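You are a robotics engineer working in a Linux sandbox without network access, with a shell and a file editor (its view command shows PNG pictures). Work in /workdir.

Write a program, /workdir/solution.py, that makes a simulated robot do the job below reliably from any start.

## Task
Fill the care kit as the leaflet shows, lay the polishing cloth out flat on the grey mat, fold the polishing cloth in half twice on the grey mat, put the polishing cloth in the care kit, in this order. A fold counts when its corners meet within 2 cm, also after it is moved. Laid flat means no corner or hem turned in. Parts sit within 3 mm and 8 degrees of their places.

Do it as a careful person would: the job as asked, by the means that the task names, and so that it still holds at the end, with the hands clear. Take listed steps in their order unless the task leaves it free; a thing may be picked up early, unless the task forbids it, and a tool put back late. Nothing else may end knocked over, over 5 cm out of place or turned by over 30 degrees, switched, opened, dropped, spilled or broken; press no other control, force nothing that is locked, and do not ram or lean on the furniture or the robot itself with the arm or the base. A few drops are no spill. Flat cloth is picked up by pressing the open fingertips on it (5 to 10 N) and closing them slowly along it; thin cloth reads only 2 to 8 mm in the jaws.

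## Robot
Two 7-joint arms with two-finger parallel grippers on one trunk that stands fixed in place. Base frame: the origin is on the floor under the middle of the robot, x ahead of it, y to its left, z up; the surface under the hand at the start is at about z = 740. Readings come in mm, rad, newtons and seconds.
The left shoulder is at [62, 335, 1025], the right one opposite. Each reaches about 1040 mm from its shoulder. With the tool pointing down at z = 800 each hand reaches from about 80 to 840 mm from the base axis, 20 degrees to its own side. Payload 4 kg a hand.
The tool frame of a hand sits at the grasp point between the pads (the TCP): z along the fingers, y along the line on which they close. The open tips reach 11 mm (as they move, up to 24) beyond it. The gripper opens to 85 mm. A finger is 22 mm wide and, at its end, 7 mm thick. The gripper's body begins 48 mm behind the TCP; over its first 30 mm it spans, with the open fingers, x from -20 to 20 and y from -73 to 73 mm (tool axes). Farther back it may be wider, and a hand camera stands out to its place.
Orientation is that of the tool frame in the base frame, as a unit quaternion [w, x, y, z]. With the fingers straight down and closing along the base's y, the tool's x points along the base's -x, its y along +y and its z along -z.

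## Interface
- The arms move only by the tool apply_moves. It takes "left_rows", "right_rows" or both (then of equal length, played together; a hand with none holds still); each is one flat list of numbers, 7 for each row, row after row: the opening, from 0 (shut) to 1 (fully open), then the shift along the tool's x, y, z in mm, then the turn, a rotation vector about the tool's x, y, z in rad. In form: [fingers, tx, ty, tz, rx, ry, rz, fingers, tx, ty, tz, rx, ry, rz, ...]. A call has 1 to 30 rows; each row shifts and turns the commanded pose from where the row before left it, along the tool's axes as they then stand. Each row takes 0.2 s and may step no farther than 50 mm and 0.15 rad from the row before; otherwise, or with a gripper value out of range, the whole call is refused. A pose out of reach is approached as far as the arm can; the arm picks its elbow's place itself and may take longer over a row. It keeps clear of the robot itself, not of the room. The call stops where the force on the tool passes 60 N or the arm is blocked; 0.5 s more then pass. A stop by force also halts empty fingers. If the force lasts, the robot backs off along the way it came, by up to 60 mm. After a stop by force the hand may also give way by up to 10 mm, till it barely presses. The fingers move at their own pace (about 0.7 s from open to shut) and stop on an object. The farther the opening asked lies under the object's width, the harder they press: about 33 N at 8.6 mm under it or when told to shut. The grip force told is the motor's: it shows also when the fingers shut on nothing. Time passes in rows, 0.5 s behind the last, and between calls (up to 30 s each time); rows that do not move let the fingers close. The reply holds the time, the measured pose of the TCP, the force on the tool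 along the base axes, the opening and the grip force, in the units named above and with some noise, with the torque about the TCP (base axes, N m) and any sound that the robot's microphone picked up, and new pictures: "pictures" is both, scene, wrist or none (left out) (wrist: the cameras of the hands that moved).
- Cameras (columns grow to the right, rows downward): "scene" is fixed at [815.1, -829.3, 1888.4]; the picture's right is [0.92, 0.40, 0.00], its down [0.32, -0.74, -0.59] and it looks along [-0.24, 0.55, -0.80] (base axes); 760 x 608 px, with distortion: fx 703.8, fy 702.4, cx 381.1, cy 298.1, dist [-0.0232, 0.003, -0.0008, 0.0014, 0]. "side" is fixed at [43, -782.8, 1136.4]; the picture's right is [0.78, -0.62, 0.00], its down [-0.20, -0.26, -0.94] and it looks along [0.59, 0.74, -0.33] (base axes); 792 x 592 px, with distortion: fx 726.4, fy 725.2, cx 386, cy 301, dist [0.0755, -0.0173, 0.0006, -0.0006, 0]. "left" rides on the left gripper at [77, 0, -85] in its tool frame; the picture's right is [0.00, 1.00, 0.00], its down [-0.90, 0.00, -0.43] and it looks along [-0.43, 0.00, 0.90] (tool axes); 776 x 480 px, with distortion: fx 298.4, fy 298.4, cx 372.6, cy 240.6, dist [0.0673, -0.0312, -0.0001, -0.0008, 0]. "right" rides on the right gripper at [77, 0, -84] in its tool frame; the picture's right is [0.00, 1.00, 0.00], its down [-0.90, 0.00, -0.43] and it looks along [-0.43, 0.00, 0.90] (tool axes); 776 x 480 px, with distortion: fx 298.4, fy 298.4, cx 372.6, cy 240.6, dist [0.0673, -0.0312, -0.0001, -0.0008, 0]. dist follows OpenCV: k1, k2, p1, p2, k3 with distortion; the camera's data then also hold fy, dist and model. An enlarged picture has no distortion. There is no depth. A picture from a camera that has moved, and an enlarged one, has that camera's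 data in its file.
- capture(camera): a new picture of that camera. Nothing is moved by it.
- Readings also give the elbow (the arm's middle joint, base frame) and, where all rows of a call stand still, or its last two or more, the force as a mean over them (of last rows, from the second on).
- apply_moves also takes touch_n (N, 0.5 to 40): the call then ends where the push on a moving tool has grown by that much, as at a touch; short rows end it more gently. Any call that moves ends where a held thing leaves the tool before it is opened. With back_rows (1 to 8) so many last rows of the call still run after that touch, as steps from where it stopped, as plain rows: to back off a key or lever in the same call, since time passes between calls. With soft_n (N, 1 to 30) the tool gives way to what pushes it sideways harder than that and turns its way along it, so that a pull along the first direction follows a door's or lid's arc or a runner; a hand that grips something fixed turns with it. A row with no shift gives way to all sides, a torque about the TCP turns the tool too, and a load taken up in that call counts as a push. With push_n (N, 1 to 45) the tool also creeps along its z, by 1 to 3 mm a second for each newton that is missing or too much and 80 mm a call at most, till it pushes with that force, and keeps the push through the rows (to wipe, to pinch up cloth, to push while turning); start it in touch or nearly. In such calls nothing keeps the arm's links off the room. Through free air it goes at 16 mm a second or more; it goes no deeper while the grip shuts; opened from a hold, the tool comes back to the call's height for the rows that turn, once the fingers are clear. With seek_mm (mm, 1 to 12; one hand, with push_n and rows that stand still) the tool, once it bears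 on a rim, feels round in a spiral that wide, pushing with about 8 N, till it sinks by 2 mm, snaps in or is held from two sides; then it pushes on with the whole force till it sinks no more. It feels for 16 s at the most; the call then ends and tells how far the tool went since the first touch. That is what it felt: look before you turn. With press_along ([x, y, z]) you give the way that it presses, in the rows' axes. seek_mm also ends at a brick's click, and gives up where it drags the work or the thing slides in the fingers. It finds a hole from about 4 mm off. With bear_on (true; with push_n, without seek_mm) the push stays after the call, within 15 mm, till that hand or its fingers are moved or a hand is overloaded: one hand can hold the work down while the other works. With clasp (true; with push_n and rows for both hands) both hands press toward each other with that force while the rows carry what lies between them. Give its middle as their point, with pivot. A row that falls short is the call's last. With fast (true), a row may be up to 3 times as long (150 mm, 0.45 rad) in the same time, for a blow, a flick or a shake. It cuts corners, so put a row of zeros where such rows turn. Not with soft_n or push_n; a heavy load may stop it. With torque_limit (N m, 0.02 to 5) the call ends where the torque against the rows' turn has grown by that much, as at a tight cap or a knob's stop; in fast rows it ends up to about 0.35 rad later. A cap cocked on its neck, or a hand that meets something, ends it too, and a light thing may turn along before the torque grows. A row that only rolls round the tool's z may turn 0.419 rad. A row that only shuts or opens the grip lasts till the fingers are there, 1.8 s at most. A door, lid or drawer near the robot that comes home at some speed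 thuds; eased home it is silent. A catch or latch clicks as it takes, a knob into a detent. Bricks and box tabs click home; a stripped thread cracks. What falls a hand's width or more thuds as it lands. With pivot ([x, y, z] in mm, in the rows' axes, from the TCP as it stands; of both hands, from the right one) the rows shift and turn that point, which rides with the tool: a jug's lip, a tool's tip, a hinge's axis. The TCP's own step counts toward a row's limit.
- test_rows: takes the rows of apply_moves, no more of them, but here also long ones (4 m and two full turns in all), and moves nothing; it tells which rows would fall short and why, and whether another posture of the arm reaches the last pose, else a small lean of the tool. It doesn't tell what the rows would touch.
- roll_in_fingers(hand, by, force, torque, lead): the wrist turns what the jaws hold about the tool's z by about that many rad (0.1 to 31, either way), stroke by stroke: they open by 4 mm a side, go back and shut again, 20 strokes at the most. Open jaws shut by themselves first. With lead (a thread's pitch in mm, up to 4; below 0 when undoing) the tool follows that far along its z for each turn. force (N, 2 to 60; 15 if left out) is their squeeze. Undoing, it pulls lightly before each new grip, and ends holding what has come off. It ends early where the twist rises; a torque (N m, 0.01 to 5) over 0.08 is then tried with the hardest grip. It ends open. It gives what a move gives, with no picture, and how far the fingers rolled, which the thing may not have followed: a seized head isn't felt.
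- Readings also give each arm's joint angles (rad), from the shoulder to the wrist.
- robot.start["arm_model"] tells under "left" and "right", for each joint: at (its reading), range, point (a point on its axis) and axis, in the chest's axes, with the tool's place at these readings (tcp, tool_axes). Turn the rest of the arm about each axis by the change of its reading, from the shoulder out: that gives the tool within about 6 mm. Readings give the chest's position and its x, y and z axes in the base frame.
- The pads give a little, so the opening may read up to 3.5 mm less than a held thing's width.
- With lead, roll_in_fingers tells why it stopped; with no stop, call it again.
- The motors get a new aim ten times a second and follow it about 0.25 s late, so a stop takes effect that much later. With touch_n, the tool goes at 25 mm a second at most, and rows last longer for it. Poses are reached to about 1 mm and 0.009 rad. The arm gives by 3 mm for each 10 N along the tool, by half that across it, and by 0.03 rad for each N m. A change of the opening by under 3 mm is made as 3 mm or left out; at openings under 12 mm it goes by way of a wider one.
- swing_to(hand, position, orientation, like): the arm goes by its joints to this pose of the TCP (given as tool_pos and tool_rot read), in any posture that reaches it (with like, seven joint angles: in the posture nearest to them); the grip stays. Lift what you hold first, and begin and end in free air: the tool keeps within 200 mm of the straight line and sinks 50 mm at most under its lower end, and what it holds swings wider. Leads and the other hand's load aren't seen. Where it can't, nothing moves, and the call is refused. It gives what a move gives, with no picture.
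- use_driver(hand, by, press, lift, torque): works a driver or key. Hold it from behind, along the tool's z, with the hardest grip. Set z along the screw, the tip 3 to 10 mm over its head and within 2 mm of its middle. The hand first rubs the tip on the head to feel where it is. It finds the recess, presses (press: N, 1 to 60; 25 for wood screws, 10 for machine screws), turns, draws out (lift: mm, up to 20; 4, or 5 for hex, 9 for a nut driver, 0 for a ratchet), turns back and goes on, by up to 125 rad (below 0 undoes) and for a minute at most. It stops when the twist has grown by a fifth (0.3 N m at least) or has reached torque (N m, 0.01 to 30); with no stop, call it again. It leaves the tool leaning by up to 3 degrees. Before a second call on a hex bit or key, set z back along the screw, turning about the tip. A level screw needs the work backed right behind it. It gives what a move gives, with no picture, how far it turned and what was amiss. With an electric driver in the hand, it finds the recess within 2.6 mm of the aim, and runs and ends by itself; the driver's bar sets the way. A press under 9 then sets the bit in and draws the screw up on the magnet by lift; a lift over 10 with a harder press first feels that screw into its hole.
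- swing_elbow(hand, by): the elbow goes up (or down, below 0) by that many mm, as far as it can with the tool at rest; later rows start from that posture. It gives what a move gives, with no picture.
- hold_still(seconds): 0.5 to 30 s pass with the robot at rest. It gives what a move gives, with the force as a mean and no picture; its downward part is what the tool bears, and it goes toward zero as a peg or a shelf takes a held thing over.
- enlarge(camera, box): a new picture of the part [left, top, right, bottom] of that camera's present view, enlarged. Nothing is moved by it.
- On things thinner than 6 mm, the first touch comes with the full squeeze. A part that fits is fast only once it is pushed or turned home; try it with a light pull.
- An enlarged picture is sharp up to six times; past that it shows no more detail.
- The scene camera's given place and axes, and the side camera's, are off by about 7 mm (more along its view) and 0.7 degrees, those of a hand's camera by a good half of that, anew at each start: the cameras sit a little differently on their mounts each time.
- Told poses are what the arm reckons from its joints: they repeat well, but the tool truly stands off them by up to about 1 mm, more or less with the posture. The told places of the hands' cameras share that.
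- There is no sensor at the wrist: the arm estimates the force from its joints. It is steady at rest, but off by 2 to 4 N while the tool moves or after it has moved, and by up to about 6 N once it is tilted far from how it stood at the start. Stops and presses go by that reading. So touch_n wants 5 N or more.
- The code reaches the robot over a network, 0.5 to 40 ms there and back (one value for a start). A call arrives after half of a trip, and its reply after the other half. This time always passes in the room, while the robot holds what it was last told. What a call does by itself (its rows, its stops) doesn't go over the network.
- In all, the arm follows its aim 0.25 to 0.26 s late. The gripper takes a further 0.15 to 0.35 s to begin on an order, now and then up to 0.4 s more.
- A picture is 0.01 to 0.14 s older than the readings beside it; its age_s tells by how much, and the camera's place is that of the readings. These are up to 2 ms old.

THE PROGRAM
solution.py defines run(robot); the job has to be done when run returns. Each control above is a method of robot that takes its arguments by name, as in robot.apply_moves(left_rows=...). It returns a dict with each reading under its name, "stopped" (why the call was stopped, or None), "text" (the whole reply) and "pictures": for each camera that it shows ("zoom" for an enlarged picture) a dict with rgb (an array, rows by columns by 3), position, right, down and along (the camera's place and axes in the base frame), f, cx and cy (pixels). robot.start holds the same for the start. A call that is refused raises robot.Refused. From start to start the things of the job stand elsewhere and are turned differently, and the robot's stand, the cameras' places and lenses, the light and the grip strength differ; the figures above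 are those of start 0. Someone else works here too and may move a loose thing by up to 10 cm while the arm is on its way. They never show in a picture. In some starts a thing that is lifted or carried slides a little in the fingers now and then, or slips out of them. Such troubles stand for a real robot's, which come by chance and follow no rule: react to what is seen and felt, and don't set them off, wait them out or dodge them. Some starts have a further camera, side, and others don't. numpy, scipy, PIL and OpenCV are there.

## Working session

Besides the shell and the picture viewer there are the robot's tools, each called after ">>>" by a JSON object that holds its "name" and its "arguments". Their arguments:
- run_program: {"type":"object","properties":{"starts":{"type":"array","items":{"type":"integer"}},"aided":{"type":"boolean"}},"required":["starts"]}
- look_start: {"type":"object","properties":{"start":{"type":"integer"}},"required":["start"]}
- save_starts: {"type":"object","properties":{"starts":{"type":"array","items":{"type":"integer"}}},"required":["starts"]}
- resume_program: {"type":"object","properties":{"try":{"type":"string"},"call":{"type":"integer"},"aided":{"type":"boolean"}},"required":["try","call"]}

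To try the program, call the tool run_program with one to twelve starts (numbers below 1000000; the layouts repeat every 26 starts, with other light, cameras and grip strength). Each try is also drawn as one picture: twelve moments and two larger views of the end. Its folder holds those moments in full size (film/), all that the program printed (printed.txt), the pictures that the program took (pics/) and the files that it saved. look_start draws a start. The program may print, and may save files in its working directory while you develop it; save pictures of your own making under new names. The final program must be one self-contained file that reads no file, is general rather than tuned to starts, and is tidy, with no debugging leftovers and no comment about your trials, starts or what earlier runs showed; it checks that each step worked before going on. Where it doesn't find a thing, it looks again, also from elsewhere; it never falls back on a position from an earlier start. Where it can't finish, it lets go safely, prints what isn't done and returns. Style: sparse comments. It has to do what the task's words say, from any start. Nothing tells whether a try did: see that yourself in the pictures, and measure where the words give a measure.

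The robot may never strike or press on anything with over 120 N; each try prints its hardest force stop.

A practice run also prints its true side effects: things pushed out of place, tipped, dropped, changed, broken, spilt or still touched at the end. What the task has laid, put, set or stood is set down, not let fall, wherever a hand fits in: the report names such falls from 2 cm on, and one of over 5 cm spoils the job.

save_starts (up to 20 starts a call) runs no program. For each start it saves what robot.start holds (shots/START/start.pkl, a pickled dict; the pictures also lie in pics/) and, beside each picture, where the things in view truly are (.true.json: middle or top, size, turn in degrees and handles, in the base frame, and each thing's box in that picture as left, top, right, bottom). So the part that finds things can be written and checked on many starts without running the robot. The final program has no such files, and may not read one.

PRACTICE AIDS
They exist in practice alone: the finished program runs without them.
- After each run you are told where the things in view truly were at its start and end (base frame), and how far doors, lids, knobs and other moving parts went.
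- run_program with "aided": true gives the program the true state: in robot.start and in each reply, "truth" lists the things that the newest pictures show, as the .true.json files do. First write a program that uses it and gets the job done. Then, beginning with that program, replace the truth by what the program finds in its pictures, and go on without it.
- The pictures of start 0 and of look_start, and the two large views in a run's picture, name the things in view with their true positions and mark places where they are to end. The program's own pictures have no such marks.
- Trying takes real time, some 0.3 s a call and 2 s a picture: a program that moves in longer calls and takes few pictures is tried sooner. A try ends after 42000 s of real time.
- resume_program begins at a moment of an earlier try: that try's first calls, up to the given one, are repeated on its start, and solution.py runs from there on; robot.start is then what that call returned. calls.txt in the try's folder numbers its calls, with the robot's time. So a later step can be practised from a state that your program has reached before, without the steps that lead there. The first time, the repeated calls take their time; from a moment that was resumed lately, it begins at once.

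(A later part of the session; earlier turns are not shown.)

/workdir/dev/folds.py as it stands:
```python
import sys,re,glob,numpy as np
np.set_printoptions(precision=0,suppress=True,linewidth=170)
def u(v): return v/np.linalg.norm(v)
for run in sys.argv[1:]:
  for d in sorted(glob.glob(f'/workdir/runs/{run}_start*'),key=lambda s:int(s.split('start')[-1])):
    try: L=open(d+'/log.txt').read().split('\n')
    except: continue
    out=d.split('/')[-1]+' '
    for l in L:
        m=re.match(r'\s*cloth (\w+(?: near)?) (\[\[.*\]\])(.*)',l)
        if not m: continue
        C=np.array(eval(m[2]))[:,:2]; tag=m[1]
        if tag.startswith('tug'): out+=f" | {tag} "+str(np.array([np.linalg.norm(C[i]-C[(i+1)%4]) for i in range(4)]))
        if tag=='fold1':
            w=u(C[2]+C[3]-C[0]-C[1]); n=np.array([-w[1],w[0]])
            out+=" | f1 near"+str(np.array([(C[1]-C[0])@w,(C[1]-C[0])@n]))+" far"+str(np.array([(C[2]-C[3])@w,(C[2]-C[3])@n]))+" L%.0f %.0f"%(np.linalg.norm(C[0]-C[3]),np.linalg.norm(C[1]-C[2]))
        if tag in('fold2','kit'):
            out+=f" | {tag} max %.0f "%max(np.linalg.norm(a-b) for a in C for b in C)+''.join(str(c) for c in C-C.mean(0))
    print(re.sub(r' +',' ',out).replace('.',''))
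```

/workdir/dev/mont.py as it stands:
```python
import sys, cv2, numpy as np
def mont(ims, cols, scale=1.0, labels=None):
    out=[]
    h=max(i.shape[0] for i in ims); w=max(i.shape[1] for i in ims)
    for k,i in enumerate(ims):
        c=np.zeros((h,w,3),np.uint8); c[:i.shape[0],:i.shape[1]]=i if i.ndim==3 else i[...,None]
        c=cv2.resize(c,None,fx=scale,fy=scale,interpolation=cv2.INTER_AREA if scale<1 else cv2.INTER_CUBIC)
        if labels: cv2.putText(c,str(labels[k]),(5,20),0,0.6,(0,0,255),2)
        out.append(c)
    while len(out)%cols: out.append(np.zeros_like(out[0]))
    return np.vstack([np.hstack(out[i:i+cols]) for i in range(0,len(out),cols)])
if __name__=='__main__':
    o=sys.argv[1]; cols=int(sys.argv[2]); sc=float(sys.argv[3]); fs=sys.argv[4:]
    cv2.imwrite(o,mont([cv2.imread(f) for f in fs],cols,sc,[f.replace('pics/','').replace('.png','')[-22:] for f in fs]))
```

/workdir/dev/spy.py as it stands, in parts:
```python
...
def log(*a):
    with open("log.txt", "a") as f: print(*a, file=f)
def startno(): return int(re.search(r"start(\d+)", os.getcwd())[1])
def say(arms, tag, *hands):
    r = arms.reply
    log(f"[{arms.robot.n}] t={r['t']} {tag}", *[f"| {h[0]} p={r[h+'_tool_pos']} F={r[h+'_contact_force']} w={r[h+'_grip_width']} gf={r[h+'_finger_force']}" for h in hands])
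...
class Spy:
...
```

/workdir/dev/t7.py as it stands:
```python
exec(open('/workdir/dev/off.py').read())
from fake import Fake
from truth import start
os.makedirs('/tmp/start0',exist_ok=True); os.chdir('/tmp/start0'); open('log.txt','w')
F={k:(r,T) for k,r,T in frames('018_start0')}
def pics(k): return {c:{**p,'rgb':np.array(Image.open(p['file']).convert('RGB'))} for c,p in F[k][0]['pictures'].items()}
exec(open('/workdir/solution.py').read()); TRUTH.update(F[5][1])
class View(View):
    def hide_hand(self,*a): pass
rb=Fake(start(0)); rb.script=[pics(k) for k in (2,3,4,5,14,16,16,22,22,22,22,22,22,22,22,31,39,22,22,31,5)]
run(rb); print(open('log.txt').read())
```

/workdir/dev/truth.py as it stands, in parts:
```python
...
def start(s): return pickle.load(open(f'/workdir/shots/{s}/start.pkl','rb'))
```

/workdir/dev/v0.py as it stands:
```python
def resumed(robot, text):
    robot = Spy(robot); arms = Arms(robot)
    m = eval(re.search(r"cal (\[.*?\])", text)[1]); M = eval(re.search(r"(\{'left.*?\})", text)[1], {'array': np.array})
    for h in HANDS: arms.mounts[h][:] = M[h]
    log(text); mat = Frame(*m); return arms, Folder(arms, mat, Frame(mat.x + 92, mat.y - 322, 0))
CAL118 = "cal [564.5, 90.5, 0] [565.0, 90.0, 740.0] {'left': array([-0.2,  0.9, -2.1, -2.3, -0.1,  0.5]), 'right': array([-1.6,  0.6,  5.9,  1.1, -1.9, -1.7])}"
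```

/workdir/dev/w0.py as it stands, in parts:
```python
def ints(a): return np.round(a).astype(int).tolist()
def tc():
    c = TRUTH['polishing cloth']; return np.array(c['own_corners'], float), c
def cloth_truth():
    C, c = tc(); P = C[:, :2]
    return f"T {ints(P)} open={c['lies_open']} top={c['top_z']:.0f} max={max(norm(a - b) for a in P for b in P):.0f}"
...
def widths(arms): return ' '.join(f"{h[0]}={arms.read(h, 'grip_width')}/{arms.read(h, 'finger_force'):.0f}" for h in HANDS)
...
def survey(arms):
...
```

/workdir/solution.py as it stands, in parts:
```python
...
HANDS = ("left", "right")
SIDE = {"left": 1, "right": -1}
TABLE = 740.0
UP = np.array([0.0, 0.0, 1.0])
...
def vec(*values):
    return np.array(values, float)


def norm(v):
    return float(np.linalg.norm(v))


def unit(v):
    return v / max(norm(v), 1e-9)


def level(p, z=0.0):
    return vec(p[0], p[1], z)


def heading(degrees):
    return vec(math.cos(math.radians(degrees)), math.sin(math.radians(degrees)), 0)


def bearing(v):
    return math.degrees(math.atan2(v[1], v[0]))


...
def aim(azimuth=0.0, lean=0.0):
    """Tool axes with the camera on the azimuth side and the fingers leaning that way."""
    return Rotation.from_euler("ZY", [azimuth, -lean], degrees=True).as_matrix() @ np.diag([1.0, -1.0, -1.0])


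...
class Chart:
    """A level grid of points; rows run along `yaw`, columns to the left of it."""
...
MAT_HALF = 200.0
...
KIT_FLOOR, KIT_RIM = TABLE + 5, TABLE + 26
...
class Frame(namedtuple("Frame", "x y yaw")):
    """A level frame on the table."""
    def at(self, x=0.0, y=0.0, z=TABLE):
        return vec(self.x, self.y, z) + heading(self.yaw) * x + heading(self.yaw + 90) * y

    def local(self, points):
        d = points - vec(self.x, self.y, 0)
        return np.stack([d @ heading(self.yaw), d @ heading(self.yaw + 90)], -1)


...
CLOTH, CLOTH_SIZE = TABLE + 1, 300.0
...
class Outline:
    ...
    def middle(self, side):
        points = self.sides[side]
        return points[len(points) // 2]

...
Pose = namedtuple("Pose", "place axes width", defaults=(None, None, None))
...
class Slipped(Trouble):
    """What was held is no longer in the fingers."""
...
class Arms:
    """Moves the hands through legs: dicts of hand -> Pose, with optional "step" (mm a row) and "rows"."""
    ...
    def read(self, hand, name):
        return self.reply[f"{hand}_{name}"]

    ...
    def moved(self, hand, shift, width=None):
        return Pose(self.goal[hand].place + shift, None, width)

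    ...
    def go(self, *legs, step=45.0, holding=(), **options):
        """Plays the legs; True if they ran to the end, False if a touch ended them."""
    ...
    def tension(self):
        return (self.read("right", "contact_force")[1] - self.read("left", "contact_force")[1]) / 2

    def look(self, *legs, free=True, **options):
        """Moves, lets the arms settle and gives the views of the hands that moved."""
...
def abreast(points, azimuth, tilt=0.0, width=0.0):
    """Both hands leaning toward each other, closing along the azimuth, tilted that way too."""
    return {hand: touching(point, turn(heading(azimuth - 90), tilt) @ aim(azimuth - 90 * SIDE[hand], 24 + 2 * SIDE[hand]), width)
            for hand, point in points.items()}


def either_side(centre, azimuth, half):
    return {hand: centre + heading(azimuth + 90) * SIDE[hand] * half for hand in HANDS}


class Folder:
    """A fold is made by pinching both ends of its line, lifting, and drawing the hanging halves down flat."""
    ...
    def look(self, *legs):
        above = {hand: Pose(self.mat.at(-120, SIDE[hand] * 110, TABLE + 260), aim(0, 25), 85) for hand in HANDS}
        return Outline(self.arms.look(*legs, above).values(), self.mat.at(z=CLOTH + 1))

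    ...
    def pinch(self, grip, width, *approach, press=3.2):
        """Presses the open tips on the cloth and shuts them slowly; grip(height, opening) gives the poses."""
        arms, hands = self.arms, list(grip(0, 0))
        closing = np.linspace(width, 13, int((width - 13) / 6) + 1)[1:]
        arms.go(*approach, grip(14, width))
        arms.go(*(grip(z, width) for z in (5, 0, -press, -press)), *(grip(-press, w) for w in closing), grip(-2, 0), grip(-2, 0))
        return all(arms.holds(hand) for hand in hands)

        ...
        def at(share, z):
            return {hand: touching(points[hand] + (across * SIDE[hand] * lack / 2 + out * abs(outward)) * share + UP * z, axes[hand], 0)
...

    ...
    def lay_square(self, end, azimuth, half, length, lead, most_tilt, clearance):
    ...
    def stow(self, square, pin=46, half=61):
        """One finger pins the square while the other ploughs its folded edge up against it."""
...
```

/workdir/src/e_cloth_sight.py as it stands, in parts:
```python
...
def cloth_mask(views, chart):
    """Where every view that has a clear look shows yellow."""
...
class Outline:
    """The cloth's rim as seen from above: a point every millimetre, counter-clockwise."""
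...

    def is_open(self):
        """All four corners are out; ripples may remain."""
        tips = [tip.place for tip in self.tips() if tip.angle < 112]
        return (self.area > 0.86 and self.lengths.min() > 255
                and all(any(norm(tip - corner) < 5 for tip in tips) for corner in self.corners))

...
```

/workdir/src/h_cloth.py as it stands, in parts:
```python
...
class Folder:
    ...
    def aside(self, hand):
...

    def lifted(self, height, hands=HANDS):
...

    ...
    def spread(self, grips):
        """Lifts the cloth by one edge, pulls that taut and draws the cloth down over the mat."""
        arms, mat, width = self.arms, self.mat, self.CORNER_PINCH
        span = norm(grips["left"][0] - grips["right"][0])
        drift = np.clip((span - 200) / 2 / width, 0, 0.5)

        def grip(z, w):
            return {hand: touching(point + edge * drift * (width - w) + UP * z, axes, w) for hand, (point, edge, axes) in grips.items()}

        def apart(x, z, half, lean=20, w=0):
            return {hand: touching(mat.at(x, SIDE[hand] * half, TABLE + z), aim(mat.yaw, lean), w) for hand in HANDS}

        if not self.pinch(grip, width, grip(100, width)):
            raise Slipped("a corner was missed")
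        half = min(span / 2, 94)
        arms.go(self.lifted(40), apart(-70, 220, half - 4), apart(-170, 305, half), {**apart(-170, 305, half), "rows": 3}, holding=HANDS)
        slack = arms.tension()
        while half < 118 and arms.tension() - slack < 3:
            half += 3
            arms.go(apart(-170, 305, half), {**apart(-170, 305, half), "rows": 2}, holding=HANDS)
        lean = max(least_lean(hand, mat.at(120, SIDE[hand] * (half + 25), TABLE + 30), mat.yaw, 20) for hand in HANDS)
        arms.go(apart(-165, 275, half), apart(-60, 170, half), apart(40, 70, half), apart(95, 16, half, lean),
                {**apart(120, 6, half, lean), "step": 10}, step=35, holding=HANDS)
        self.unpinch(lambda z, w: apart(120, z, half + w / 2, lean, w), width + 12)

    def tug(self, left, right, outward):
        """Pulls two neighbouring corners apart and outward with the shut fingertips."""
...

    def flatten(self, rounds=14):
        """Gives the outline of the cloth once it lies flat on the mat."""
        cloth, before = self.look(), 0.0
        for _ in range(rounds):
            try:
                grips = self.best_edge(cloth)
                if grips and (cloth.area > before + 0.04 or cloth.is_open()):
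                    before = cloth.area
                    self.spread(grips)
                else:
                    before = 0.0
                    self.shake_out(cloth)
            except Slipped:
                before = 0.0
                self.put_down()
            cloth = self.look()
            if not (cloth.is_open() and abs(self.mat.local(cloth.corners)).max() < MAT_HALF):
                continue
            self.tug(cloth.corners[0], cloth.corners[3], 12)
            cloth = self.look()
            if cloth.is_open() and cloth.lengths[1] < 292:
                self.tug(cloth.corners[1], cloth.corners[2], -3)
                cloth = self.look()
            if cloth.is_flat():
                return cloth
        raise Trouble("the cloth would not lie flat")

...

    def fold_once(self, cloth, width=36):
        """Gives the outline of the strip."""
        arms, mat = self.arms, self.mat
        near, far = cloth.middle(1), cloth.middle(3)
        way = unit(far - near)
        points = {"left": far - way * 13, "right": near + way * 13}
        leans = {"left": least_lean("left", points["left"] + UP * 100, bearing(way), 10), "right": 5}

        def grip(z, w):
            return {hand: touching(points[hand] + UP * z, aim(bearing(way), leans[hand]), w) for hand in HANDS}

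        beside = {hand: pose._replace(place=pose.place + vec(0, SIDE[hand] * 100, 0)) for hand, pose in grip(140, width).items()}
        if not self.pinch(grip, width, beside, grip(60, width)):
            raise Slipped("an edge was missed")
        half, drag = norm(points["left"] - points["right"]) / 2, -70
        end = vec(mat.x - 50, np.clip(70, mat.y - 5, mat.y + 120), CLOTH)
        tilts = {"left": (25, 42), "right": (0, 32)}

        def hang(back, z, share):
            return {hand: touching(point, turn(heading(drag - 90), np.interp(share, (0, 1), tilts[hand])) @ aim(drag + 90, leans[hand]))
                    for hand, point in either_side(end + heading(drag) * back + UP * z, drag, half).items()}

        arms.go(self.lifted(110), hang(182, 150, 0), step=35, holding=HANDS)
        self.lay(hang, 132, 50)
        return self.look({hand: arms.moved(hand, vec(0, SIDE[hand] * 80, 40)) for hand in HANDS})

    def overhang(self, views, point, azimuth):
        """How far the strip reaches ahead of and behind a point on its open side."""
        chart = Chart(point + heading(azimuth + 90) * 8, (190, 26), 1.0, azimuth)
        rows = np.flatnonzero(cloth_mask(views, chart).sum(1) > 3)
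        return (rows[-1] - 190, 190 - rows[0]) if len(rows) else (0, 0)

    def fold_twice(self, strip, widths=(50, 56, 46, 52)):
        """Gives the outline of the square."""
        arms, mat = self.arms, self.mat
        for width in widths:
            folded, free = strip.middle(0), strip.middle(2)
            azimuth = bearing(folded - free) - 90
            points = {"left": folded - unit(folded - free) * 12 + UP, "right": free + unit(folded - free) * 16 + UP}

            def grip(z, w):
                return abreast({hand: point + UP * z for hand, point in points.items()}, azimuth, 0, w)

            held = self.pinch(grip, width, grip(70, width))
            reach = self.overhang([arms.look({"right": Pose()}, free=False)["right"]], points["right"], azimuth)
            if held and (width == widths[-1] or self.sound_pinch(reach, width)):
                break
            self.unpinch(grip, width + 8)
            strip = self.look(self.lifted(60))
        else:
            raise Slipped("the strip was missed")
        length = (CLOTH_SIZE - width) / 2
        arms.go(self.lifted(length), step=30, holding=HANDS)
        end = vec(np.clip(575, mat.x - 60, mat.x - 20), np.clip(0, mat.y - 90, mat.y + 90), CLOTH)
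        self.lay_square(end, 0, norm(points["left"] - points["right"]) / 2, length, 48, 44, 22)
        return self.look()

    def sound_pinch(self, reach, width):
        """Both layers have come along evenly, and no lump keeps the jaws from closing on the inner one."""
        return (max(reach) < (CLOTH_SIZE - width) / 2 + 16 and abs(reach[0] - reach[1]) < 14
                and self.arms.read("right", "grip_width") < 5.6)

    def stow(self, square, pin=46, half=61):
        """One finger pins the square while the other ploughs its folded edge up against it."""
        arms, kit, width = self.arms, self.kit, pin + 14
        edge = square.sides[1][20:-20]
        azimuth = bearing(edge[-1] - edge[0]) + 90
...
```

View /workdir/view/a.png

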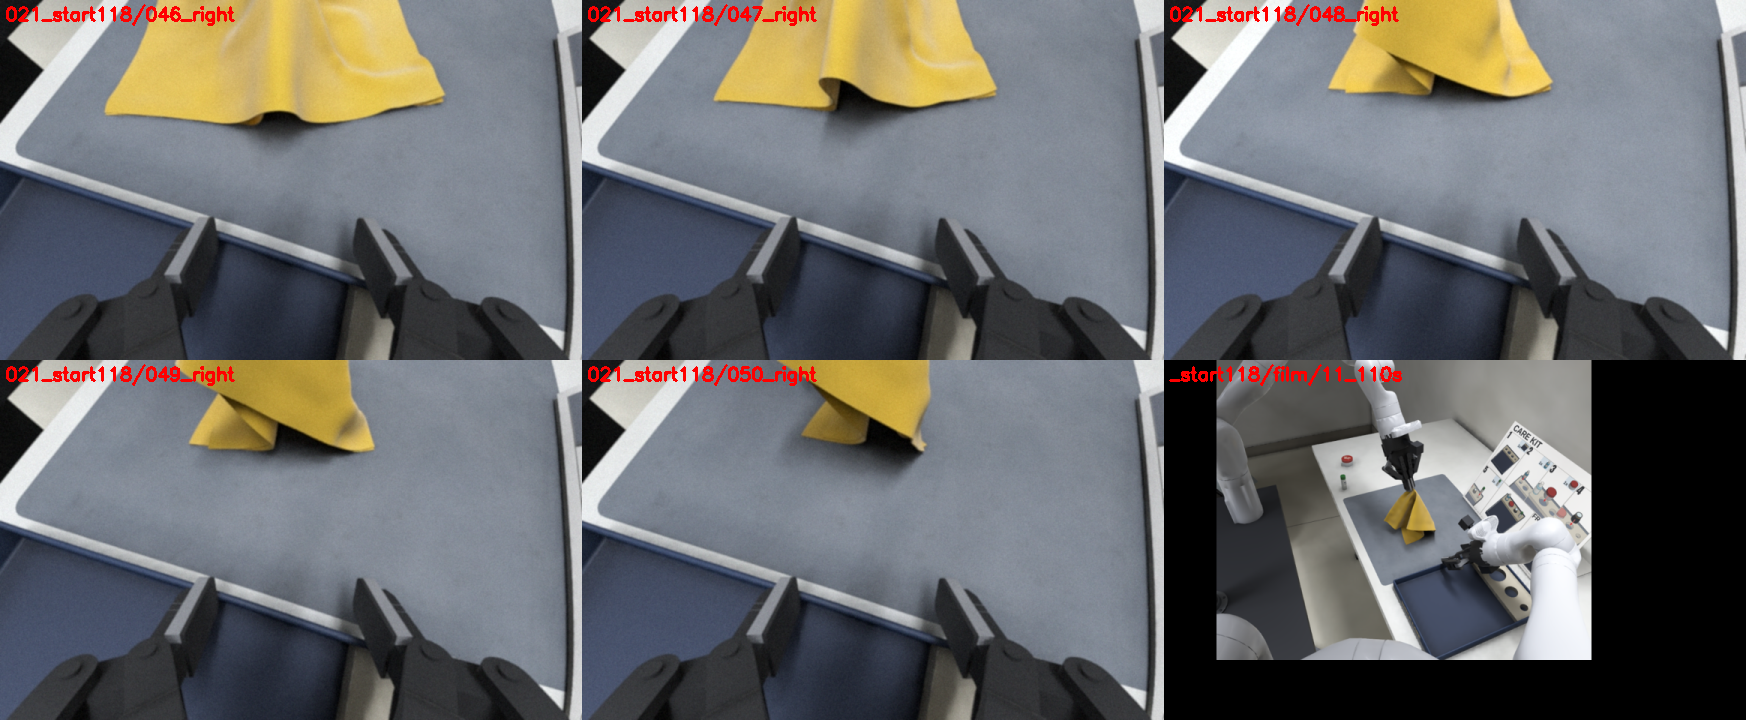

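```bash
cd /workdir; cat > dev/v2.py <<'EOF'
def fold_twice(self, strip, width=40, rise=55, gap=54, inset=32, hover=3):
    arms, mat = self.arms, self.mat
    folded, free = strip.middle(0), strip.middle(2); across = unit(folded - free); azimuth = bearing(across) - 90
    points = {"left": folded - across * 12 + UP, "right": free + across * inset + UP}
    def pose(hand, z, w): return abreast({hand: points[hand] + UP * z}, azimuth, 0, w)
    if not self.pinch(lambda z, w: pose("left", z, w), width, {**pose("left", 70, width), **pose("right", 70, gap)}, {**pose("left", 25, width), **pose("right", 25, gap)}):
        raise Slipped("the strip was missed")
    arms.look({**pose("right", hover, gap), "step": 10}, {**pose("left", rise, 0), "step": 12}, holding=["left"]); log('  tent', cloth_truth())
    snap(arms, (folded + free) / 2 + UP * 30, 120)
    arms.look(*(pose("right", hover, w) for w in np.linspace(gap, 13, 5)[1:]), pose("right", hover, 0), pose("right", hover, 0), holding=HANDS)
    d = (tc()[0] - points["right"]) @ heading(azimuth); log('  shut', widths(arms), 'far up/low', ints(d[[2, 3]]), 'near up/low', ints(-d[[1, 0]]), cloth_truth())
    half = math.hypot(norm(points["left"] - points["right"]), rise) / 2
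    length = (CLOTH_SIZE - width) / 2
    centre = (points["left"] + points["right"]) / 2
    arms.look(abreast(either_side(centre + UP * 75, azimuth, half), azimuth), abreast(either_side(centre + UP * (length + 15), azimuth, half), azimuth), step=20, holding=HANDS)
    log('  hang', widths(arms), arms.tension(), tc()[0].tolist()); snap(arms, centre + UP * 80, 150)
    end = vec(np.clip(575, mat.x - 60, mat.x - 20), np.clip(0, mat.y - 90, mat.y + 90), CLOTH)
    self.lay_square(end, 0, half, length, 48, 44, 22)
    return self.look()
Folder.fold_twice = fold_twice
EOF
cat >> dev/v0.py <<'EOF'
_snap = snap
def snap(arms, centre, half=170):
    if 'side' not in arms.robot.start['pictures']:
        try: arms.robot.start['pictures']['side'] = arms.robot.capture(camera='side')['pictures']['side']
        except Exception: return
    _snap(arms, centre, half)
EOF
cat > dev/v1.py <<'EOF'
def run(robot):
    arms, f = resumed(robot, CAL118); strip = f.look()
    f.stow(f.fold_twice(strip)); snap(arms, f.kit.at(-130, 0), 130)
EOF
cat src/[a-h]_*.py dev/spy.py dev/w0.py dev/v0.py dev/v2.py dev/v1.py > solution.py
```

```text
(no output)
```

>>> {"name": "resume_program", "arguments": {"try": "020_start118", "call": 25, "aided": true}}

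```text
start 118: the program ran to its end; ended at 157 s after 22 calls; force stops 0; side effects: none; picture: runs/022_start118/film.png
truly, at the start (base frame, mm): link tube middle [388.0, 343.0, 769.0], turned 60.0 degrees; cleaner bottle middle [617.0, 380.0, 776.0], turned 22.0 degrees; polish tin middle [444.0, 495.0, 754.0], turned 142.0 degrees; black loupe middle [621.0, 303.0, 757.0], turned -77.0 degrees; polishing cloth middle [592.0, 107.0, 748.0], its own corners [[471.0, 107.0, 741.0], [433.0, 33.0, 742.0], [697.0, 27.0, 742.0], [673.0, 272.0, 743.0]], 44% lying open; grey mat top [565.0, 90.0, 740.0], turned -90.0 degrees; care kit top [507.0, -232.0, 745.0], turned -90.0 degrees; care kit middle [545.0, -232.0, 753.0], turned -90.0 degrees
truly, at the end (base frame, mm): link tube middle [388.0, 343.0, 769.0], turned 60.0 degrees; cleaner bottle middle [617.0, 380.0, 776.0], turned 22.0 degrees; polish tin middle [444.0, 495.0, 754.0], turned 142.0 degrees; black loupe middle [621.0, 303.0, 757.0], turned -77.0 degrees; polishing cloth middle [512.0, -217.0, 752.0], its own corners [[590.0, -260.0, 746.0], [572.0, -256.0, 749.0], [573.0, -291.0, 746.0], [586.0, -273.0, 758.0]], 26% lying open; grey mat top [565.0, 90.0, 740.0], turned -90.0 degrees; care kit top [507.0, -232.0, 745.0], turned -90.0 degrees; care kit middle [545.0, -232.0, 753.0], turned -90.0 degrees; steel clamp nut middle [428.0, -594.0, 755.0], turned -90.0 degrees; tool rest middle [495.0, -616.0, 765.0], turned -90.0 degrees; clamp board middle [462.0, -616.0, 753.0], turned -90.0 degrees; care kit leaflet middle [842.0, -79.0, 873.0], turned -93.0 degrees; steel clamp nut middle [428.0, -638.0, 755.0], turned -90.0 degrees; brass bearing cap middle [568.0,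 -620.0, 752.0], turned -90.0 degrees
```

```bash
cd /workdir; d=$(ls -d runs/022*); echo $d; cat $d/log.txt; ls $d/pics | grep png | tr '\n' ' '
```

```text
runs/022_start118
cal [564.5, 90.5, 0] [565.0, 90.0, 740.0] {'left': array([-0.2,  0.9, -2.1, -2.3, -0.1,  0.5]), 'right': array([-1.6,  0.6,  5.9,  1.1, -1.9, -1.7])}
  [1] see A=0.490 L=[299, 145, 299, 146] tips=[92, 103, 92, 91] T [[413, -88], [411, -92], [692, 12], [691, 10]] open=0.51 top=751 max=300
   pinch 40 l=4.9/7 r=52.8/0
  tent T [[410, -52], [409, -52], [665, 41], [667, 38]] open=0.43 top=811 max=273
  shut l=2.0/35 r=3.2/6 far up/low [109, 112] near up/low [128, 128] T [[422, -53], [423, -54], [648, 21], [651, 20]] open=0.38 top=811 max=240
  hang l=2.0/34 r=3.2/6 3.9 [[537.0, -38.0, 758.0], [538.0, -40.0, 763.0], [574.0, -35.0, 786.0], [547.0, -39.0, 773.0]]
  [13] see A=0.256 L=[134, 149, 155, 143] tips=[88, 114, 101, 120, 126] T [[681, -74], [671, -79], [656, -82], [664, -78]] open=0.28 top=760 max=26
[13] t=133.6 stow
   pinch 60 l=4.1/13 r=7.2/16
  [21] see A=0.254 L=[121, 161, 157, 141] tips=[90, 122, 124, 127, 103, 101] T [[590, -260], [572, -256], [573, -291], [586, -273]] open=0.26 top=772 max=35
040_left.png 040_right.png 041_left.png 041_right.png 046_left.png 046_right.png 047_side.png 048_zoom.png 049_right.png 051_left.png 051_right.png 052_zoom.png 057_left.png 057_right.png 068_right.png 069_zoom.png 
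```

```bash
cd /workdir; d=runs/022_start118; python dev/mont.py view/a.png 3 0.75 $d/pics/046_right.png $d/pics/048_zoom.png $d/pics/049_right.png $d/pics/051_right.png $d/pics/052_zoom.png $d/pics/057_right.png $d/pics/068_right.png $d/pics/069_zoom.png $d/pics/046_left.png
```

```text
(no output)
```

View /workdir/view/a.png

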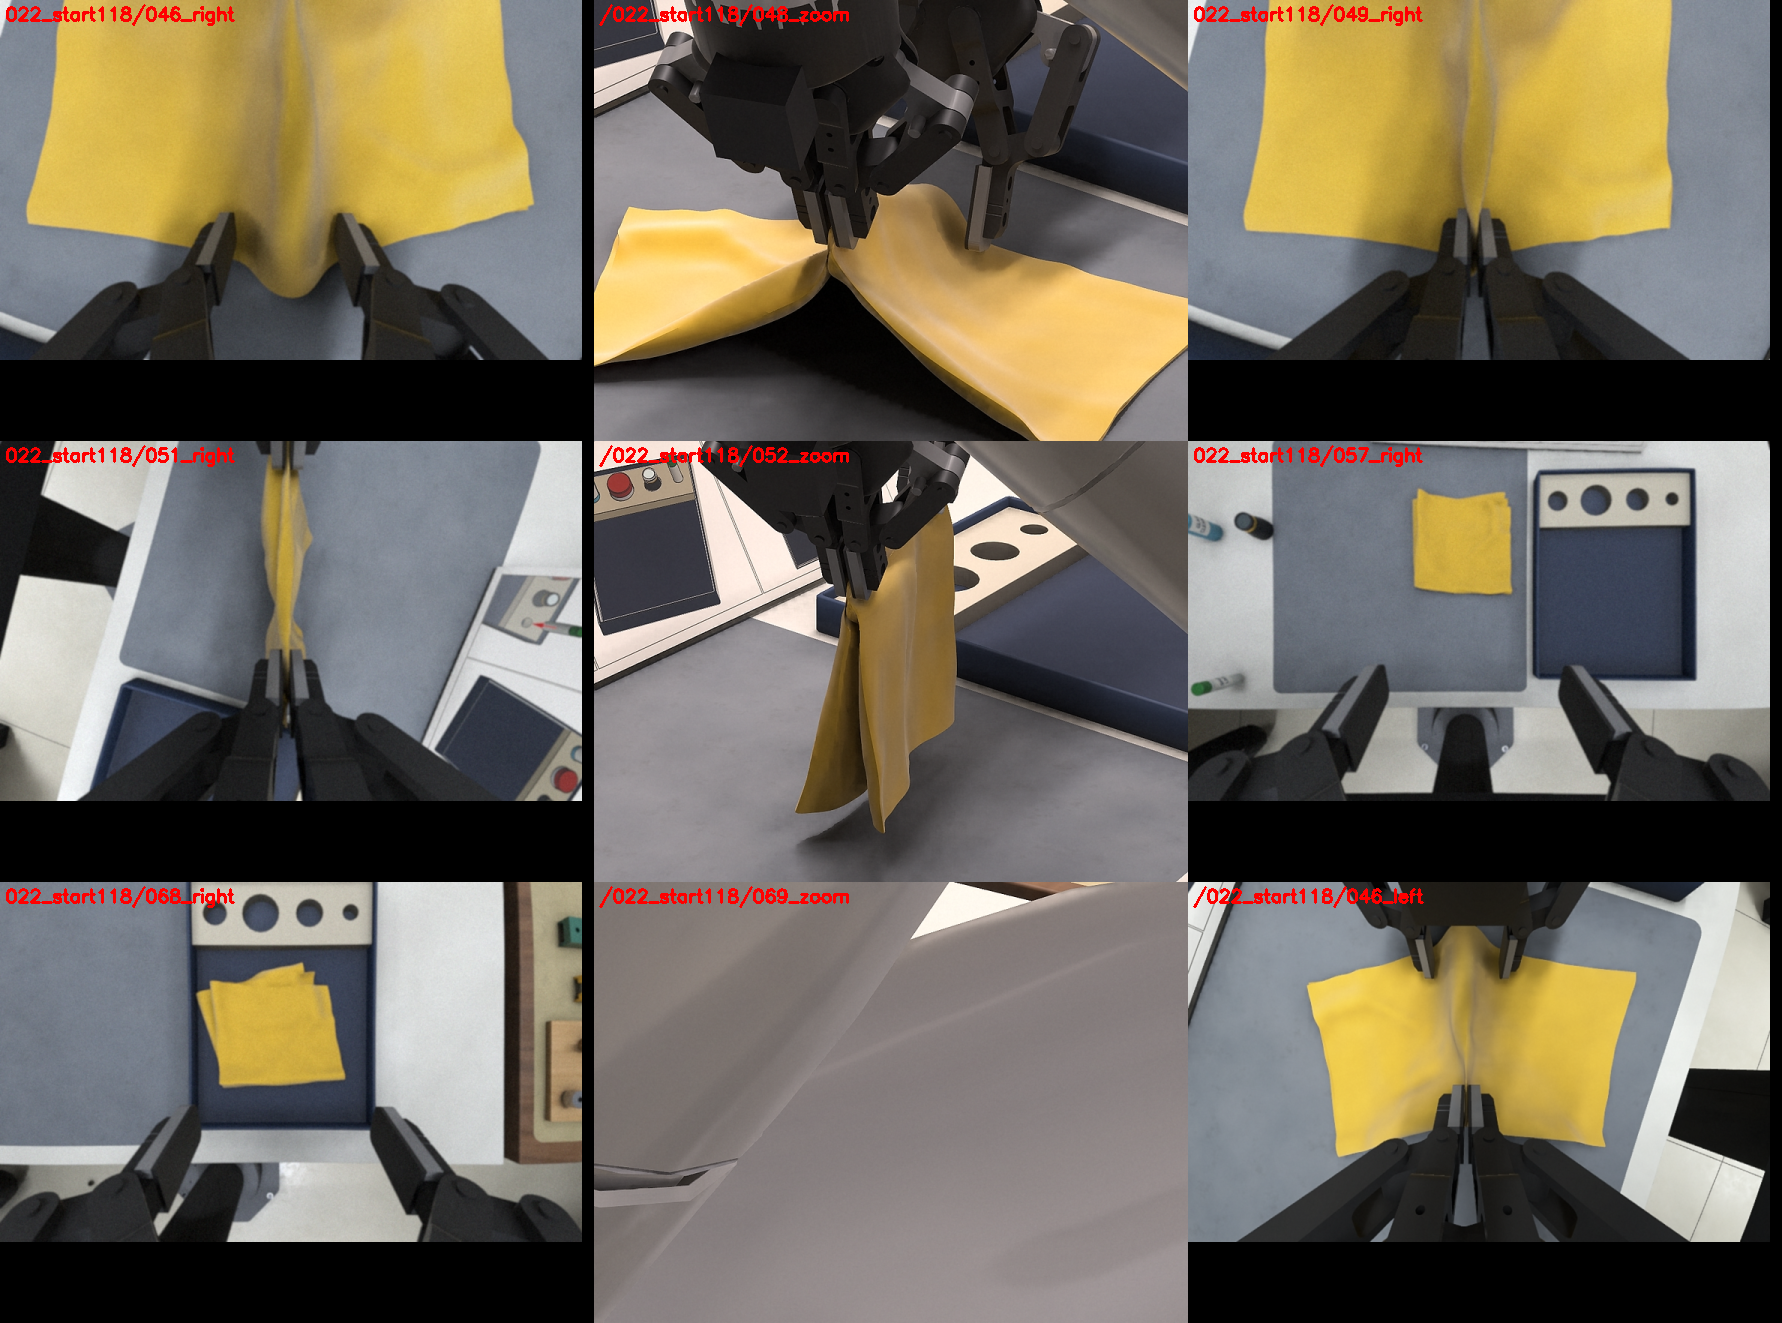

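```bash
cd /workdir; cat dev/z3.py | cut -c1-240; python dev/folds.py 015 018 019 | sed 's/| tug[^|]*//g' | cut -c1-230
```

```text
def layers(C):
    far, near = (C[2] + C[3]) / 2, (C[0] + C[1]) / 2; az = bearing(far - near); left = heading(az + 90); middle = (far + near) / 2
    return middle, az, left, ((C[0] + C[3]) / 2 - middle) @ left, ((C[1] + C[2]) / 2 - middle) @ left
def abreast(azimuth, tilt, lean=22):
    return {h: turn(heading(azimuth - 90), tilt) @ aim(azimuth - 90 * SIDE[h], lean if h == "right" else 48 - lean) for h in HANDS}
def trials(arms, mat, k):
    T = [(14, 3.2, 22, 6), (14, 7, 22, 6), (5, 3.2, 22, 6), (5, 7, 22, 6), (14, 3.2, 6, 6), (14, 7, 6, 6), (30, 7, 22, 6), (14, 3.2, 22, 3), (14, 1.8, 22, 6), (1, 3.2, 22, 6)]
    for i in range(10):
        inset, press, lean, step = T[(i * 3 + k * 2) % 10]; C = corners(); middle, az, left, lo, hi = layers(C); way = heading(az); middle = middle + way * ((i * 7) % 20 - 10)
        points = {"right": middle + left * (lo + inset) + UP, "left": middle + left * 140 + UP}; axes = abreast(az, 0, lean); W = 54
        if inset == 30: points["left"] = points["left"] + left * 6
        def at(z, w): return {h: touching(p + UP * z, axes[h], w) for h, p in points.items()}
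        if i == 0: arms.go(at(70, W))
        arms.go(at(22, W), at(8, W), at(0, W), at(-press, W), at(-press, W), *[at(-press, w) for w in np.linspace(W, 16, int((W - 16) / step) + 1)[1:]])
        D = (corners() - C) @ way * vec(1, 1, -1, -1); F = [arms.read(h, "contact_force")[2] for h in HANDS]
        arms.go(*[at(-press, w) for w in np.linspace(16, W, 7)[1:]], at(-press, W), at(-press, W), at(6, W), at(22, W))
        log('TRIAL', (inset, press, lean, step), 'upper edge %.0f' % (hi - lo), 'upper', D[1:3], 'lag', D[[1, 2]] - D[[0, 3]], F, 'left over', (corners() - C) @ way * vec(1, 1, -1, -1))
def fold_twice(arms, mat, C, width, inset, press, lean, most):
    middle, az, left, lo, hi = layers(C)
    points = {"right": middle + left * (lo + inset) + UP, "left": middle + left * 137 + UP}; half = norm(points["left"] - points["right"]) / 2
    log('upper edge', hi - lo, 'half', half)
    axes = abreast(az, 0, lean)
    gather(arms, points, axes, width, {h: touching(points[h] + UP * 70, axes[h], width) for h in HANDS}, press=press)
    length = 150 - width / 2; end = vec(np.clip(575, mat.x - 60, mat.x - 20), np.clip(0, mat.y - 90, mat.y + 90), CLOTH)
    arms.go({h: arms.moved(h, UP * length) for h in HANDS}, step=30, holding=HANDS)
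    tilt = lay_square(arms, end, 0, half, length, 48, most, 22)
    return end - heading(0) * (width / 2 - 2), half, tilt
def plough(arms, kit, apex, half, tilt, pin):
    W = pin + 14
    def low(z, w):
        t = min(14, math.degrees(math.asin(min(1, 3.0 / max(w, 1)))))
        return pair(apex + vec(pin - w / 2, 0, z), 0, half, t, w)
    arms.go(pair(apex + UP * 110, 0, half + 25, 0, W), low(35, W), low(14, W))
    arms.go(*(low(z, W) for z in (5, 0, -3, -3)), *(low(-3, w) for w in np.linspace(W, 14, int((W - 14) / 6) + 1)[1:]), low(-1.5, 0), low(-1.5, 0)); say(arms, 'plough', *HANDS)
    snap(arms, apex + vec(30, 0, 10), 110)
    L = 150 - pin
    arms.go({h: arms.moved(h, vec(40, 0, L + 42)) for h in HANDS}, step=30, holding=HANDS)
    lay_square(arms, kit.at(-190, 0, KIT_FLOOR + 1), kit.yaw, half, L, 25, 28, 45)
def run(robot):
    robot = Spy(robot); arms = Arms(robot); M = TRUTH['grey mat_top']['top']; mat, kit = Frame(M[0], M[1], 0), Frame(M[0] + 92, M[1] - 322, 0); mode = MODES[startno()]; log(mode)
    try:
        arms.go(*({**a, **b} for a, b in zip(*(arms.facing(h, 0) for h in HANDS))))
        spread(arms, mat, corners()); arms.go({h: Pose() for h in HANDS}, pictures='wrist')
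        C = corners(); tug(arms, C[3], C[2], 12); C = corners()
        if norm(C[0] - C[1]) < 292: tug(arms, C[0], C[1], -3); C = corners()
        arms.go({h: arms.moved(h, UP * 100) for h in HANDS})
        C = check(arms, mat, 'fold1', fold_once(arms, mat, C, {"left": (25, 42), "right": (0, 32)}))
        if isinstance(mode, int): return trials(arms, mat, mode)
        found = fold_twice(arms, mat, C, *mode[:5]); check(arms, mat, 'fold2'); snap(arms, found[0] + vec(70, 0, 0))
        plough(arms, kit, *found, mode[5]) if mode[5] else stow(arms, kit, *found[:2], 40)
        arms.look({"left": Pose(mat.at(-100, 50, TABLE + 260), aim(0, 25), 85), "right": Pose(kit.at(-200, 0, TABLE + 180), aim(0, 25), 85)}); snap(arms, kit.at(-120, 0))
        c = TRUTH['polishing cloth']; log('   cloth kit', c['own_corners'], c['lies_open'], c['top_z'])
    except Trouble as e:
        log('TROUBLE', repr(e)); say(arms, 'trouble', *HANDS); arms.go({h: Pose() for h in HANDS}, pictures='both')
MODES = {2: 0, 3: 1, 4: 2, 6: 3, 22: 4, 0: (50, 8, 5, 22, 44, 36), 1: (50, 5, 5, 22, 44, 46), 7: (50, 8, 5, 22, 15, 0), 14: (50, 5, 3.2, 22, 44, 36), 19: (50, 8, 7, 22, 30, 46), 11: (50, 5, 7, 22, 30, 36), 15: (50, 5, 5, 22, 10, 0)}
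015_start0 
015_start1 
015_start4 | f1 near[-6 0] far[3 8] L292 301 | fold2 max 16 [5 5][-4 -2][-8 -4][7 1] | kit max 11 [ 4 -2][-4 -4][-4 4][5 2]
015_start7 | f1 near[ 8 -20] far[17 7] L290 298 | fold2 max 105 [ 2 62][-34 -36][ 8 -40][26 14] | kit max 113 [38 42][-28 -20][-32 -46][22 24]
015_start11 
015_start14 
015_start15 | f1 near[-9 0] far[0 2] L290 299 | fold2 max 6 [-4 1][0 1][ 2 -2][ 2 -1] | kit max 18 [3 1][ 7 -1][-11 -4][2 5]
015_start19 
018_start0 | f1 near[-10 6] far[-3 1] L293 300 | fold2 max 12 [ 2 -0][-4 -2][-4 -2][6 5] | kit max 16 [ 5 -4][-5 -4][-5 -1][5 8]
018_start1 | f1 near[ 2 -8] far[11 10] L293 301 | fold2 max 14 [6 4][-6 -2][-0 -0][ 2 -2]
018_start2 
018_start3 
018_start5 
018_start6 
018_start7 | f1 near[-4 5] far[-2 5] L294 295 | fold2 max 9 [-0 -2][-2 -0][-2 -0][6 3] | kit max 35 [ -1 -17][ -9 -14][ 2 15][ 8 17]
018_start11 | f1 near[-3 -2] far[2 0] L296 301 | fold2 max 27 [-3 -3][-6 -4][-5 -6][14 13] | kit max 110 [14 29][-11 -28][ -7 -56][ 3 54]
018_start14 | f1 near[-11 7] far[0 0] L291 302 | fold2 max 93 [-10 15][ -6 -29][-12 -34][30 49] | kit max 102 [18 50][-12 -48][-11 -48][ 4 46]
018_start19 | f1 near[-2 -8] far[8 1] L292 302 | fold2 max 39 [16 16][-10 -13][-6 -7][0 4] | kit max 32 [14 10][ 0 -1][-10 -11][-4 2]
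019_start0 | f1 near[-10 5] far[-2 1] L292 300 | fold2 max 76 [-18 34][ 11 -34][ 6 -38][ 0 37] | kit max 114 [20 51][ -6 -34][-21 -55][ 8 37]
019_start1 | f1 near[25 -7] far[42 45] L285 302 | fold2 max 61 [14 -3][-20 -11][22 30][-16 -17] | kit max 50 [ 9 -11][-7 2][16 23][-19 -13]
019_start2 | f1 near[-9 -0] far[-1 0] L292 299
019_start3 | f1 near[-15 8] far[-6 0] L291 300
019_start4 
019_start6 | f1 near[-13 7] far[-2 -0] L290 301
019_start7 | f1 near[-12 8] far[-3 2] L291 300 | fold2 max 75 [12 19][-10 -22][-22 -29][20 32]
019_start11 | f1 near[-7 -1] far[3 2] L292 302 | fold2 max 85 [-8 23][ 11 -27][ -1 -40][-2 45] | kit max 129 [32 58][-20 -44][-24 -58][14 44]
019_start14 
019_start15 | f1 near[-3 5] far[16 11] L280 299 | fold2 max 35 [ 8 -8][-20 -4][14 5][-0 8]
019_start19 | f1 near[-11 8] far[10 8] L281 301 | fold2 max 19 [-0 -8][-8 -4][2 6][8 6] | kit max 22 [ 1 -10][-3 -8][-5 8][ 7 10]
019_start22 | f1 near[ 13 -16] far[22 -9] L291 300
```

```bash
cd /workdir; python - <<'EOF'
s=open('src/h_cloth.py').read()
a=s.index('    def overhang(')
s=s[:a]+'''    def overhang(self, views, point, azimuth):
        """How far the strip reaches ahead of and behind a point on its open side."""
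        chart = Chart(point + heading(azimuth + 90) * 8, (190, 26), 1.0, azimuth)
        rows = np.flatnonzero(cloth_mask(views, chart).sum(1) > 3)
        return (rows[-1] - 190, 190 - rows[0]) if len(rows) else (0, 0)

    def fold_twice(self, strip, width=50, gap=28, rise=45, inward=12, inset=20, hover=2.5, left_width=42):
        """Gives the outline of the square.

        Pressing fingers drag the upper layer only, so at the open side they just start a ridge;
        lifting the folded side then raises the lower layer into it.
        """
        arms, mat = self.arms, self.mat
        folded, free = strip.middle(0), strip.middle(2)
        across = unit(folded - free)
        azimuth = bearing(across) - 90
        left, right = folded - across * 12 + UP, free + across * inset + UP

        def grip(z, w):
            return {**abreast({"left": left + UP * z}, azimuth, 0, w),
                    **abreast({"right": right + UP * z}, azimuth, 0, gap + (width - gap) * max(0, w - 13) / (left_width - 13))}

        def ridge(w):
            return abreast({"right": right + UP * hover}, azimuth, 0, w)

        self.pinch(grip, left_width, grip(70, left_width))
        top = left + UP * rise - across * inward
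        arms.go(ridge(gap), ridge(gap), {**abreast({"left": top}, azimuth), "step": 12}, ridge(gap), holding=["left"])
        self.note("tent")
        views = arms.look(*(ridge(w) for w in np.linspace(gap, 13, 3)[1:]), ridge(0), ridge(0), holding=HANDS)
        self.overhang([views["right"]], right, azimuth)
        half, length = norm(top - right) / 2, (CLOTH_SIZE - width) / 2
        arms.go(*(abreast(either_side(level(top + right) / 2 + UP * (CLOTH + z), azimuth, half), azimuth) for z in (rise + 15, length + 15)),
                step=22, holding=HANDS)
        self.note("hang")
        end = vec(np.clip(560, mat.x - 150, mat.x - 20), np.clip(0, mat.y - 90, mat.y + 90), CLOTH)
        self.lay_square(end, 0, half, length, 48, 44, 22)
        return self.look()

    def note(self, tag):
        pass

    def stow(self, square, pin=40, slant=-6, tilt=28):
        """Takes the open end, so that the corners stay together: one finger pins it, the other ploughs it up."""
        arms, kit, width = self.arms, self.kit, pin + 12
        fold = square.sides[1][20:-20]
        azimuth = bearing(fold[-1] - fold[0]) + 90
        frame = Frame(*square.centre[:2], azimuth)
        x, y = frame.local(square.points).T
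        sides = {hand: SIDE[hand] * ((SIDE[hand] * y)[x > x.max() - 55].max() - 15) for hand in HANDS}
        pins = {hand: frame.at(x[abs(y - side) < 16].max() - pin, side) for hand, side in sides.items()}

        def grip(z, w):
            return abreast({hand: point + heading(azimuth) * w / 2 + UP * (z + 0.5) for hand, point in pins.items()}, azimuth, slant, w)

        wide = {hand: pose._replace(place=pose.place + heading(azimuth + 90) * SIDE[hand] * 25) for hand, pose in grip(110, width).items()}
        if not self.pinch(grip, width, wide, grip(35, width)):
            raise Slipped("the folded cloth was missed")
        self.note("plough")
        length, half = CLOTH_SIZE / 2 - pin, norm(pins["left"] - pins["right"]) / 2
        arms.go({hand: arms.moved(hand, vec(-50, 0, length + 42)) for hand in HANDS}, step=30, holding=HANDS)
        self.note("hang")
        self.lay_square(kit.at(-184, 0, KIT_FLOOR + 1), kit.yaw, half, length, 25, tilt, 45)
        arms.go(self.lifted(60), {**self.aside("left"), "right": Pose(kit.at(-215, 0, TABLE + 200), aim(kit.yaw, 25), 85)})
        return Outline([arms.look({"right": Pose()})["right"]], kit.at(-150, 0, KIT_FLOOR + 4))


'''
s=s.replace("drift = np.clip((span - 200) / 2 / width, 0, 0.5)","drift = np.clip((span - 232) / 2 / width, 0, 0.5)")
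a=s.index('            cloth = self.look()\n            if not (cloth.is_open()'); b=s.index('            if cloth.is_flat():')
s=s[:a]+'            cloth = self.smooth(self.look())\n'+s[b:]
s=s.replace('''    def flatten(self, rounds=14):''','''    def smooth(self, cloth):
        """Tugs the ripples out of a cloth that lies open."""
        for _ in range(4):
            if not cloth.is_open() or abs(self.mat.local(cloth.corners)).max() > MAT_HALF:
                break
            if cloth.lengths[3] < 290 or cloth.lengths[[0, 2]].min() < 284:
                self.tug(*cloth.ends(1), 12)
            elif cloth.lengths[1] < 292:
                self.tug(*cloth.ends(-1), -3)
            else:
                break
            cloth = self.look()
        return cloth

    def flatten(self, rounds=14):''')
s=s.replace('''def fold_once(self, cloth, width=36):''','''def fold_once(self, cloth, width=36, upright=5, taut=137.5):''').replace('"right": 5}','"right": upright}')
s=s.replace('''half, drag = norm(points["left"] - points["right"]) / 2, -70''','''half, drag = min(taut, norm(points["left"] - points["right"]) / 2 + 3), -70''')
open('src/h_cloth.py','w').write(s)
s=open('src/e_cloth_sight.py').read()
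a=s.index('    def is_open(')
s=s[:a]+'''    def ends(self, ahead):
        """Left and right end of the far (1) or near (-1) edge; a ripple's tip stands out ahead, not aside."""
        return [self.points[np.argmax(self.points @ heading(self.azimuth + SIDE[hand] * (90 - 28 * ahead)))] for hand in HANDS]

    def is_open(self):
        """All four corners are out; ripples may remain."""
        return self.area > 0.83 and self.lengths.min() > 225

    def is_flat(self):
        tips = [tip.place for tip in self.tips() if tip.angle < 112]
        return (self.area > 0.92 and self.lengths.min() > 277
                and all(any(norm(tip - corner) < 5 for tip in tips) for corner in self.corners))


'''
open('src/e_cloth_sight.py','w').write(s)
EOF
cat > dev/w1.py <<'EOF'
def note(self, tag):
    log('   ', tag, widths(self.arms), 'ten %.1f' % self.arms.tension(), ints(tc()[0]))
    if tag == 'plough':
        self.arms.go({h: Pose() for h in HANDS}, pictures='wrist')
Folder.note = note
def run(robot):
    robot = Spy(robot); arms = Arms(robot); mat, kit = survey(arms); f = Folder(arms, mat, kit); k = STARTS.index(startno()) if startno() in STARTS else 0
    v1 = [dict(width=36, upright=5), dict(width=30, upright=5), dict(width=36, upright=-1), dict(width=42, upright=5)][(k // 3) % 4]
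    if v1['upright'] < 0: v1['upright'] = 16
    v2 = [dict(width=50, gap=28, rise=45, inward=12), dict(width=48, gap=34, rise=52, inward=16), dict(width=46, gap=22, rise=45, inward=12)][k % 3]
    v3 = [dict(pin=40, slant=-6), dict(pin=34, slant=-7), dict(pin=46, slant=-4), dict(pin=40, slant=-4)][k % 4]
    log(v1, v2, v3)
    try:
        square = f.fold_twice(f.fold_once(f.flatten(1), **v1), **v2)
        f.stow(square, **v3)
        arms.look({"right": Pose(kit.at(-290, -110, TABLE + 90), aim(40, 30))})
    except Trouble as e:
        log('TROUBLE', repr(e)); say(arms, 'trouble', *HANDS); arms.go({h: Pose() for h in HANDS}, pictures='both')
STARTS = [130, 131, 132, 133, 134, 135, 136, 138, 141, 145, 149, 152]
EOF
cat src/[a-h]_*.py dev/spy.py dev/w0.py dev/w1.py > solution.py; sed -i 's/rb.script=.*/rb.script=[pics(k) for k in (2,3,4,5,14,16,16,22,22,31,39,39,39,39,39,39)]/' dev/t7.py; python dev/t7.py 2>&1 | tail -32 | cut -c1-170
```

```text
cal [614, -60, 0] [615.0, -60.0, 740.0] {'left': array([ 0.6,  2.7, -4.7,  0.5,  0.6,  0.6]), 'right': array([-2.6,  3. , -2.1,  0.2,  0.7,  0.5])}
{'width': 36, 'upright': 5} {'width': 50, 'gap': 28, 'rise': 45, 'inward': 12} {'pin': 40, 'slant': -6}
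[4] t=13.2 flatten
  [5] see A=0.419 L=[343, 53, 298, 147] tips=[71, 122, 82, 87, 98] T [[506, -50], [457, -130], [724, -157], [728, 84]] open=0.44 top=772 max=345
[5] t=15.5 spread
   pinch 38 l=2.4/0 r=2.4/0
  [22] see A=0.925 L=[283, 293, 293, 282] tips=[89, 109, 89, 97] T [[506, -50], [457, -130], [724, -157], [728, 84]] open=0.44 top=772 max=345
[22] t=44.6 tug
  [24] see A=0.953 L=[292, 291, 298, 295] tips=[89, 103, 82, 98] T [[506, -50], [457, -130], [724, -157], [728, 84]] open=0.44 top=772 max=345
[24] t=51.6 tug
  [26] see A=0.953 L=[292, 291, 298, 295] tips=[89, 103, 82, 98] T [[506, -50], [457, -130], [724, -157], [728, 84]] open=0.44 top=772 max=345
[26] t=57.4 tug
  [28] see A=0.475 L=[295, 140, 302, 145] tips=[74, 114, 113, 104, 84] T [[506, -50], [457, -130], [724, -157], [728, 84]] open=0.44 top=772 max=345
TROUBLE Trouble('the cloth would not lie flat')
[28] t=63.2 trouble | l p=[493.67734260515704, 49.665072947278105, 1000.0] F=[0.0, 0.0, 0.0] w=85.0 gf=0.0 | r p=[493.50331804798753, -170.3348582241961, 1000.0] F=[0.0, 
```

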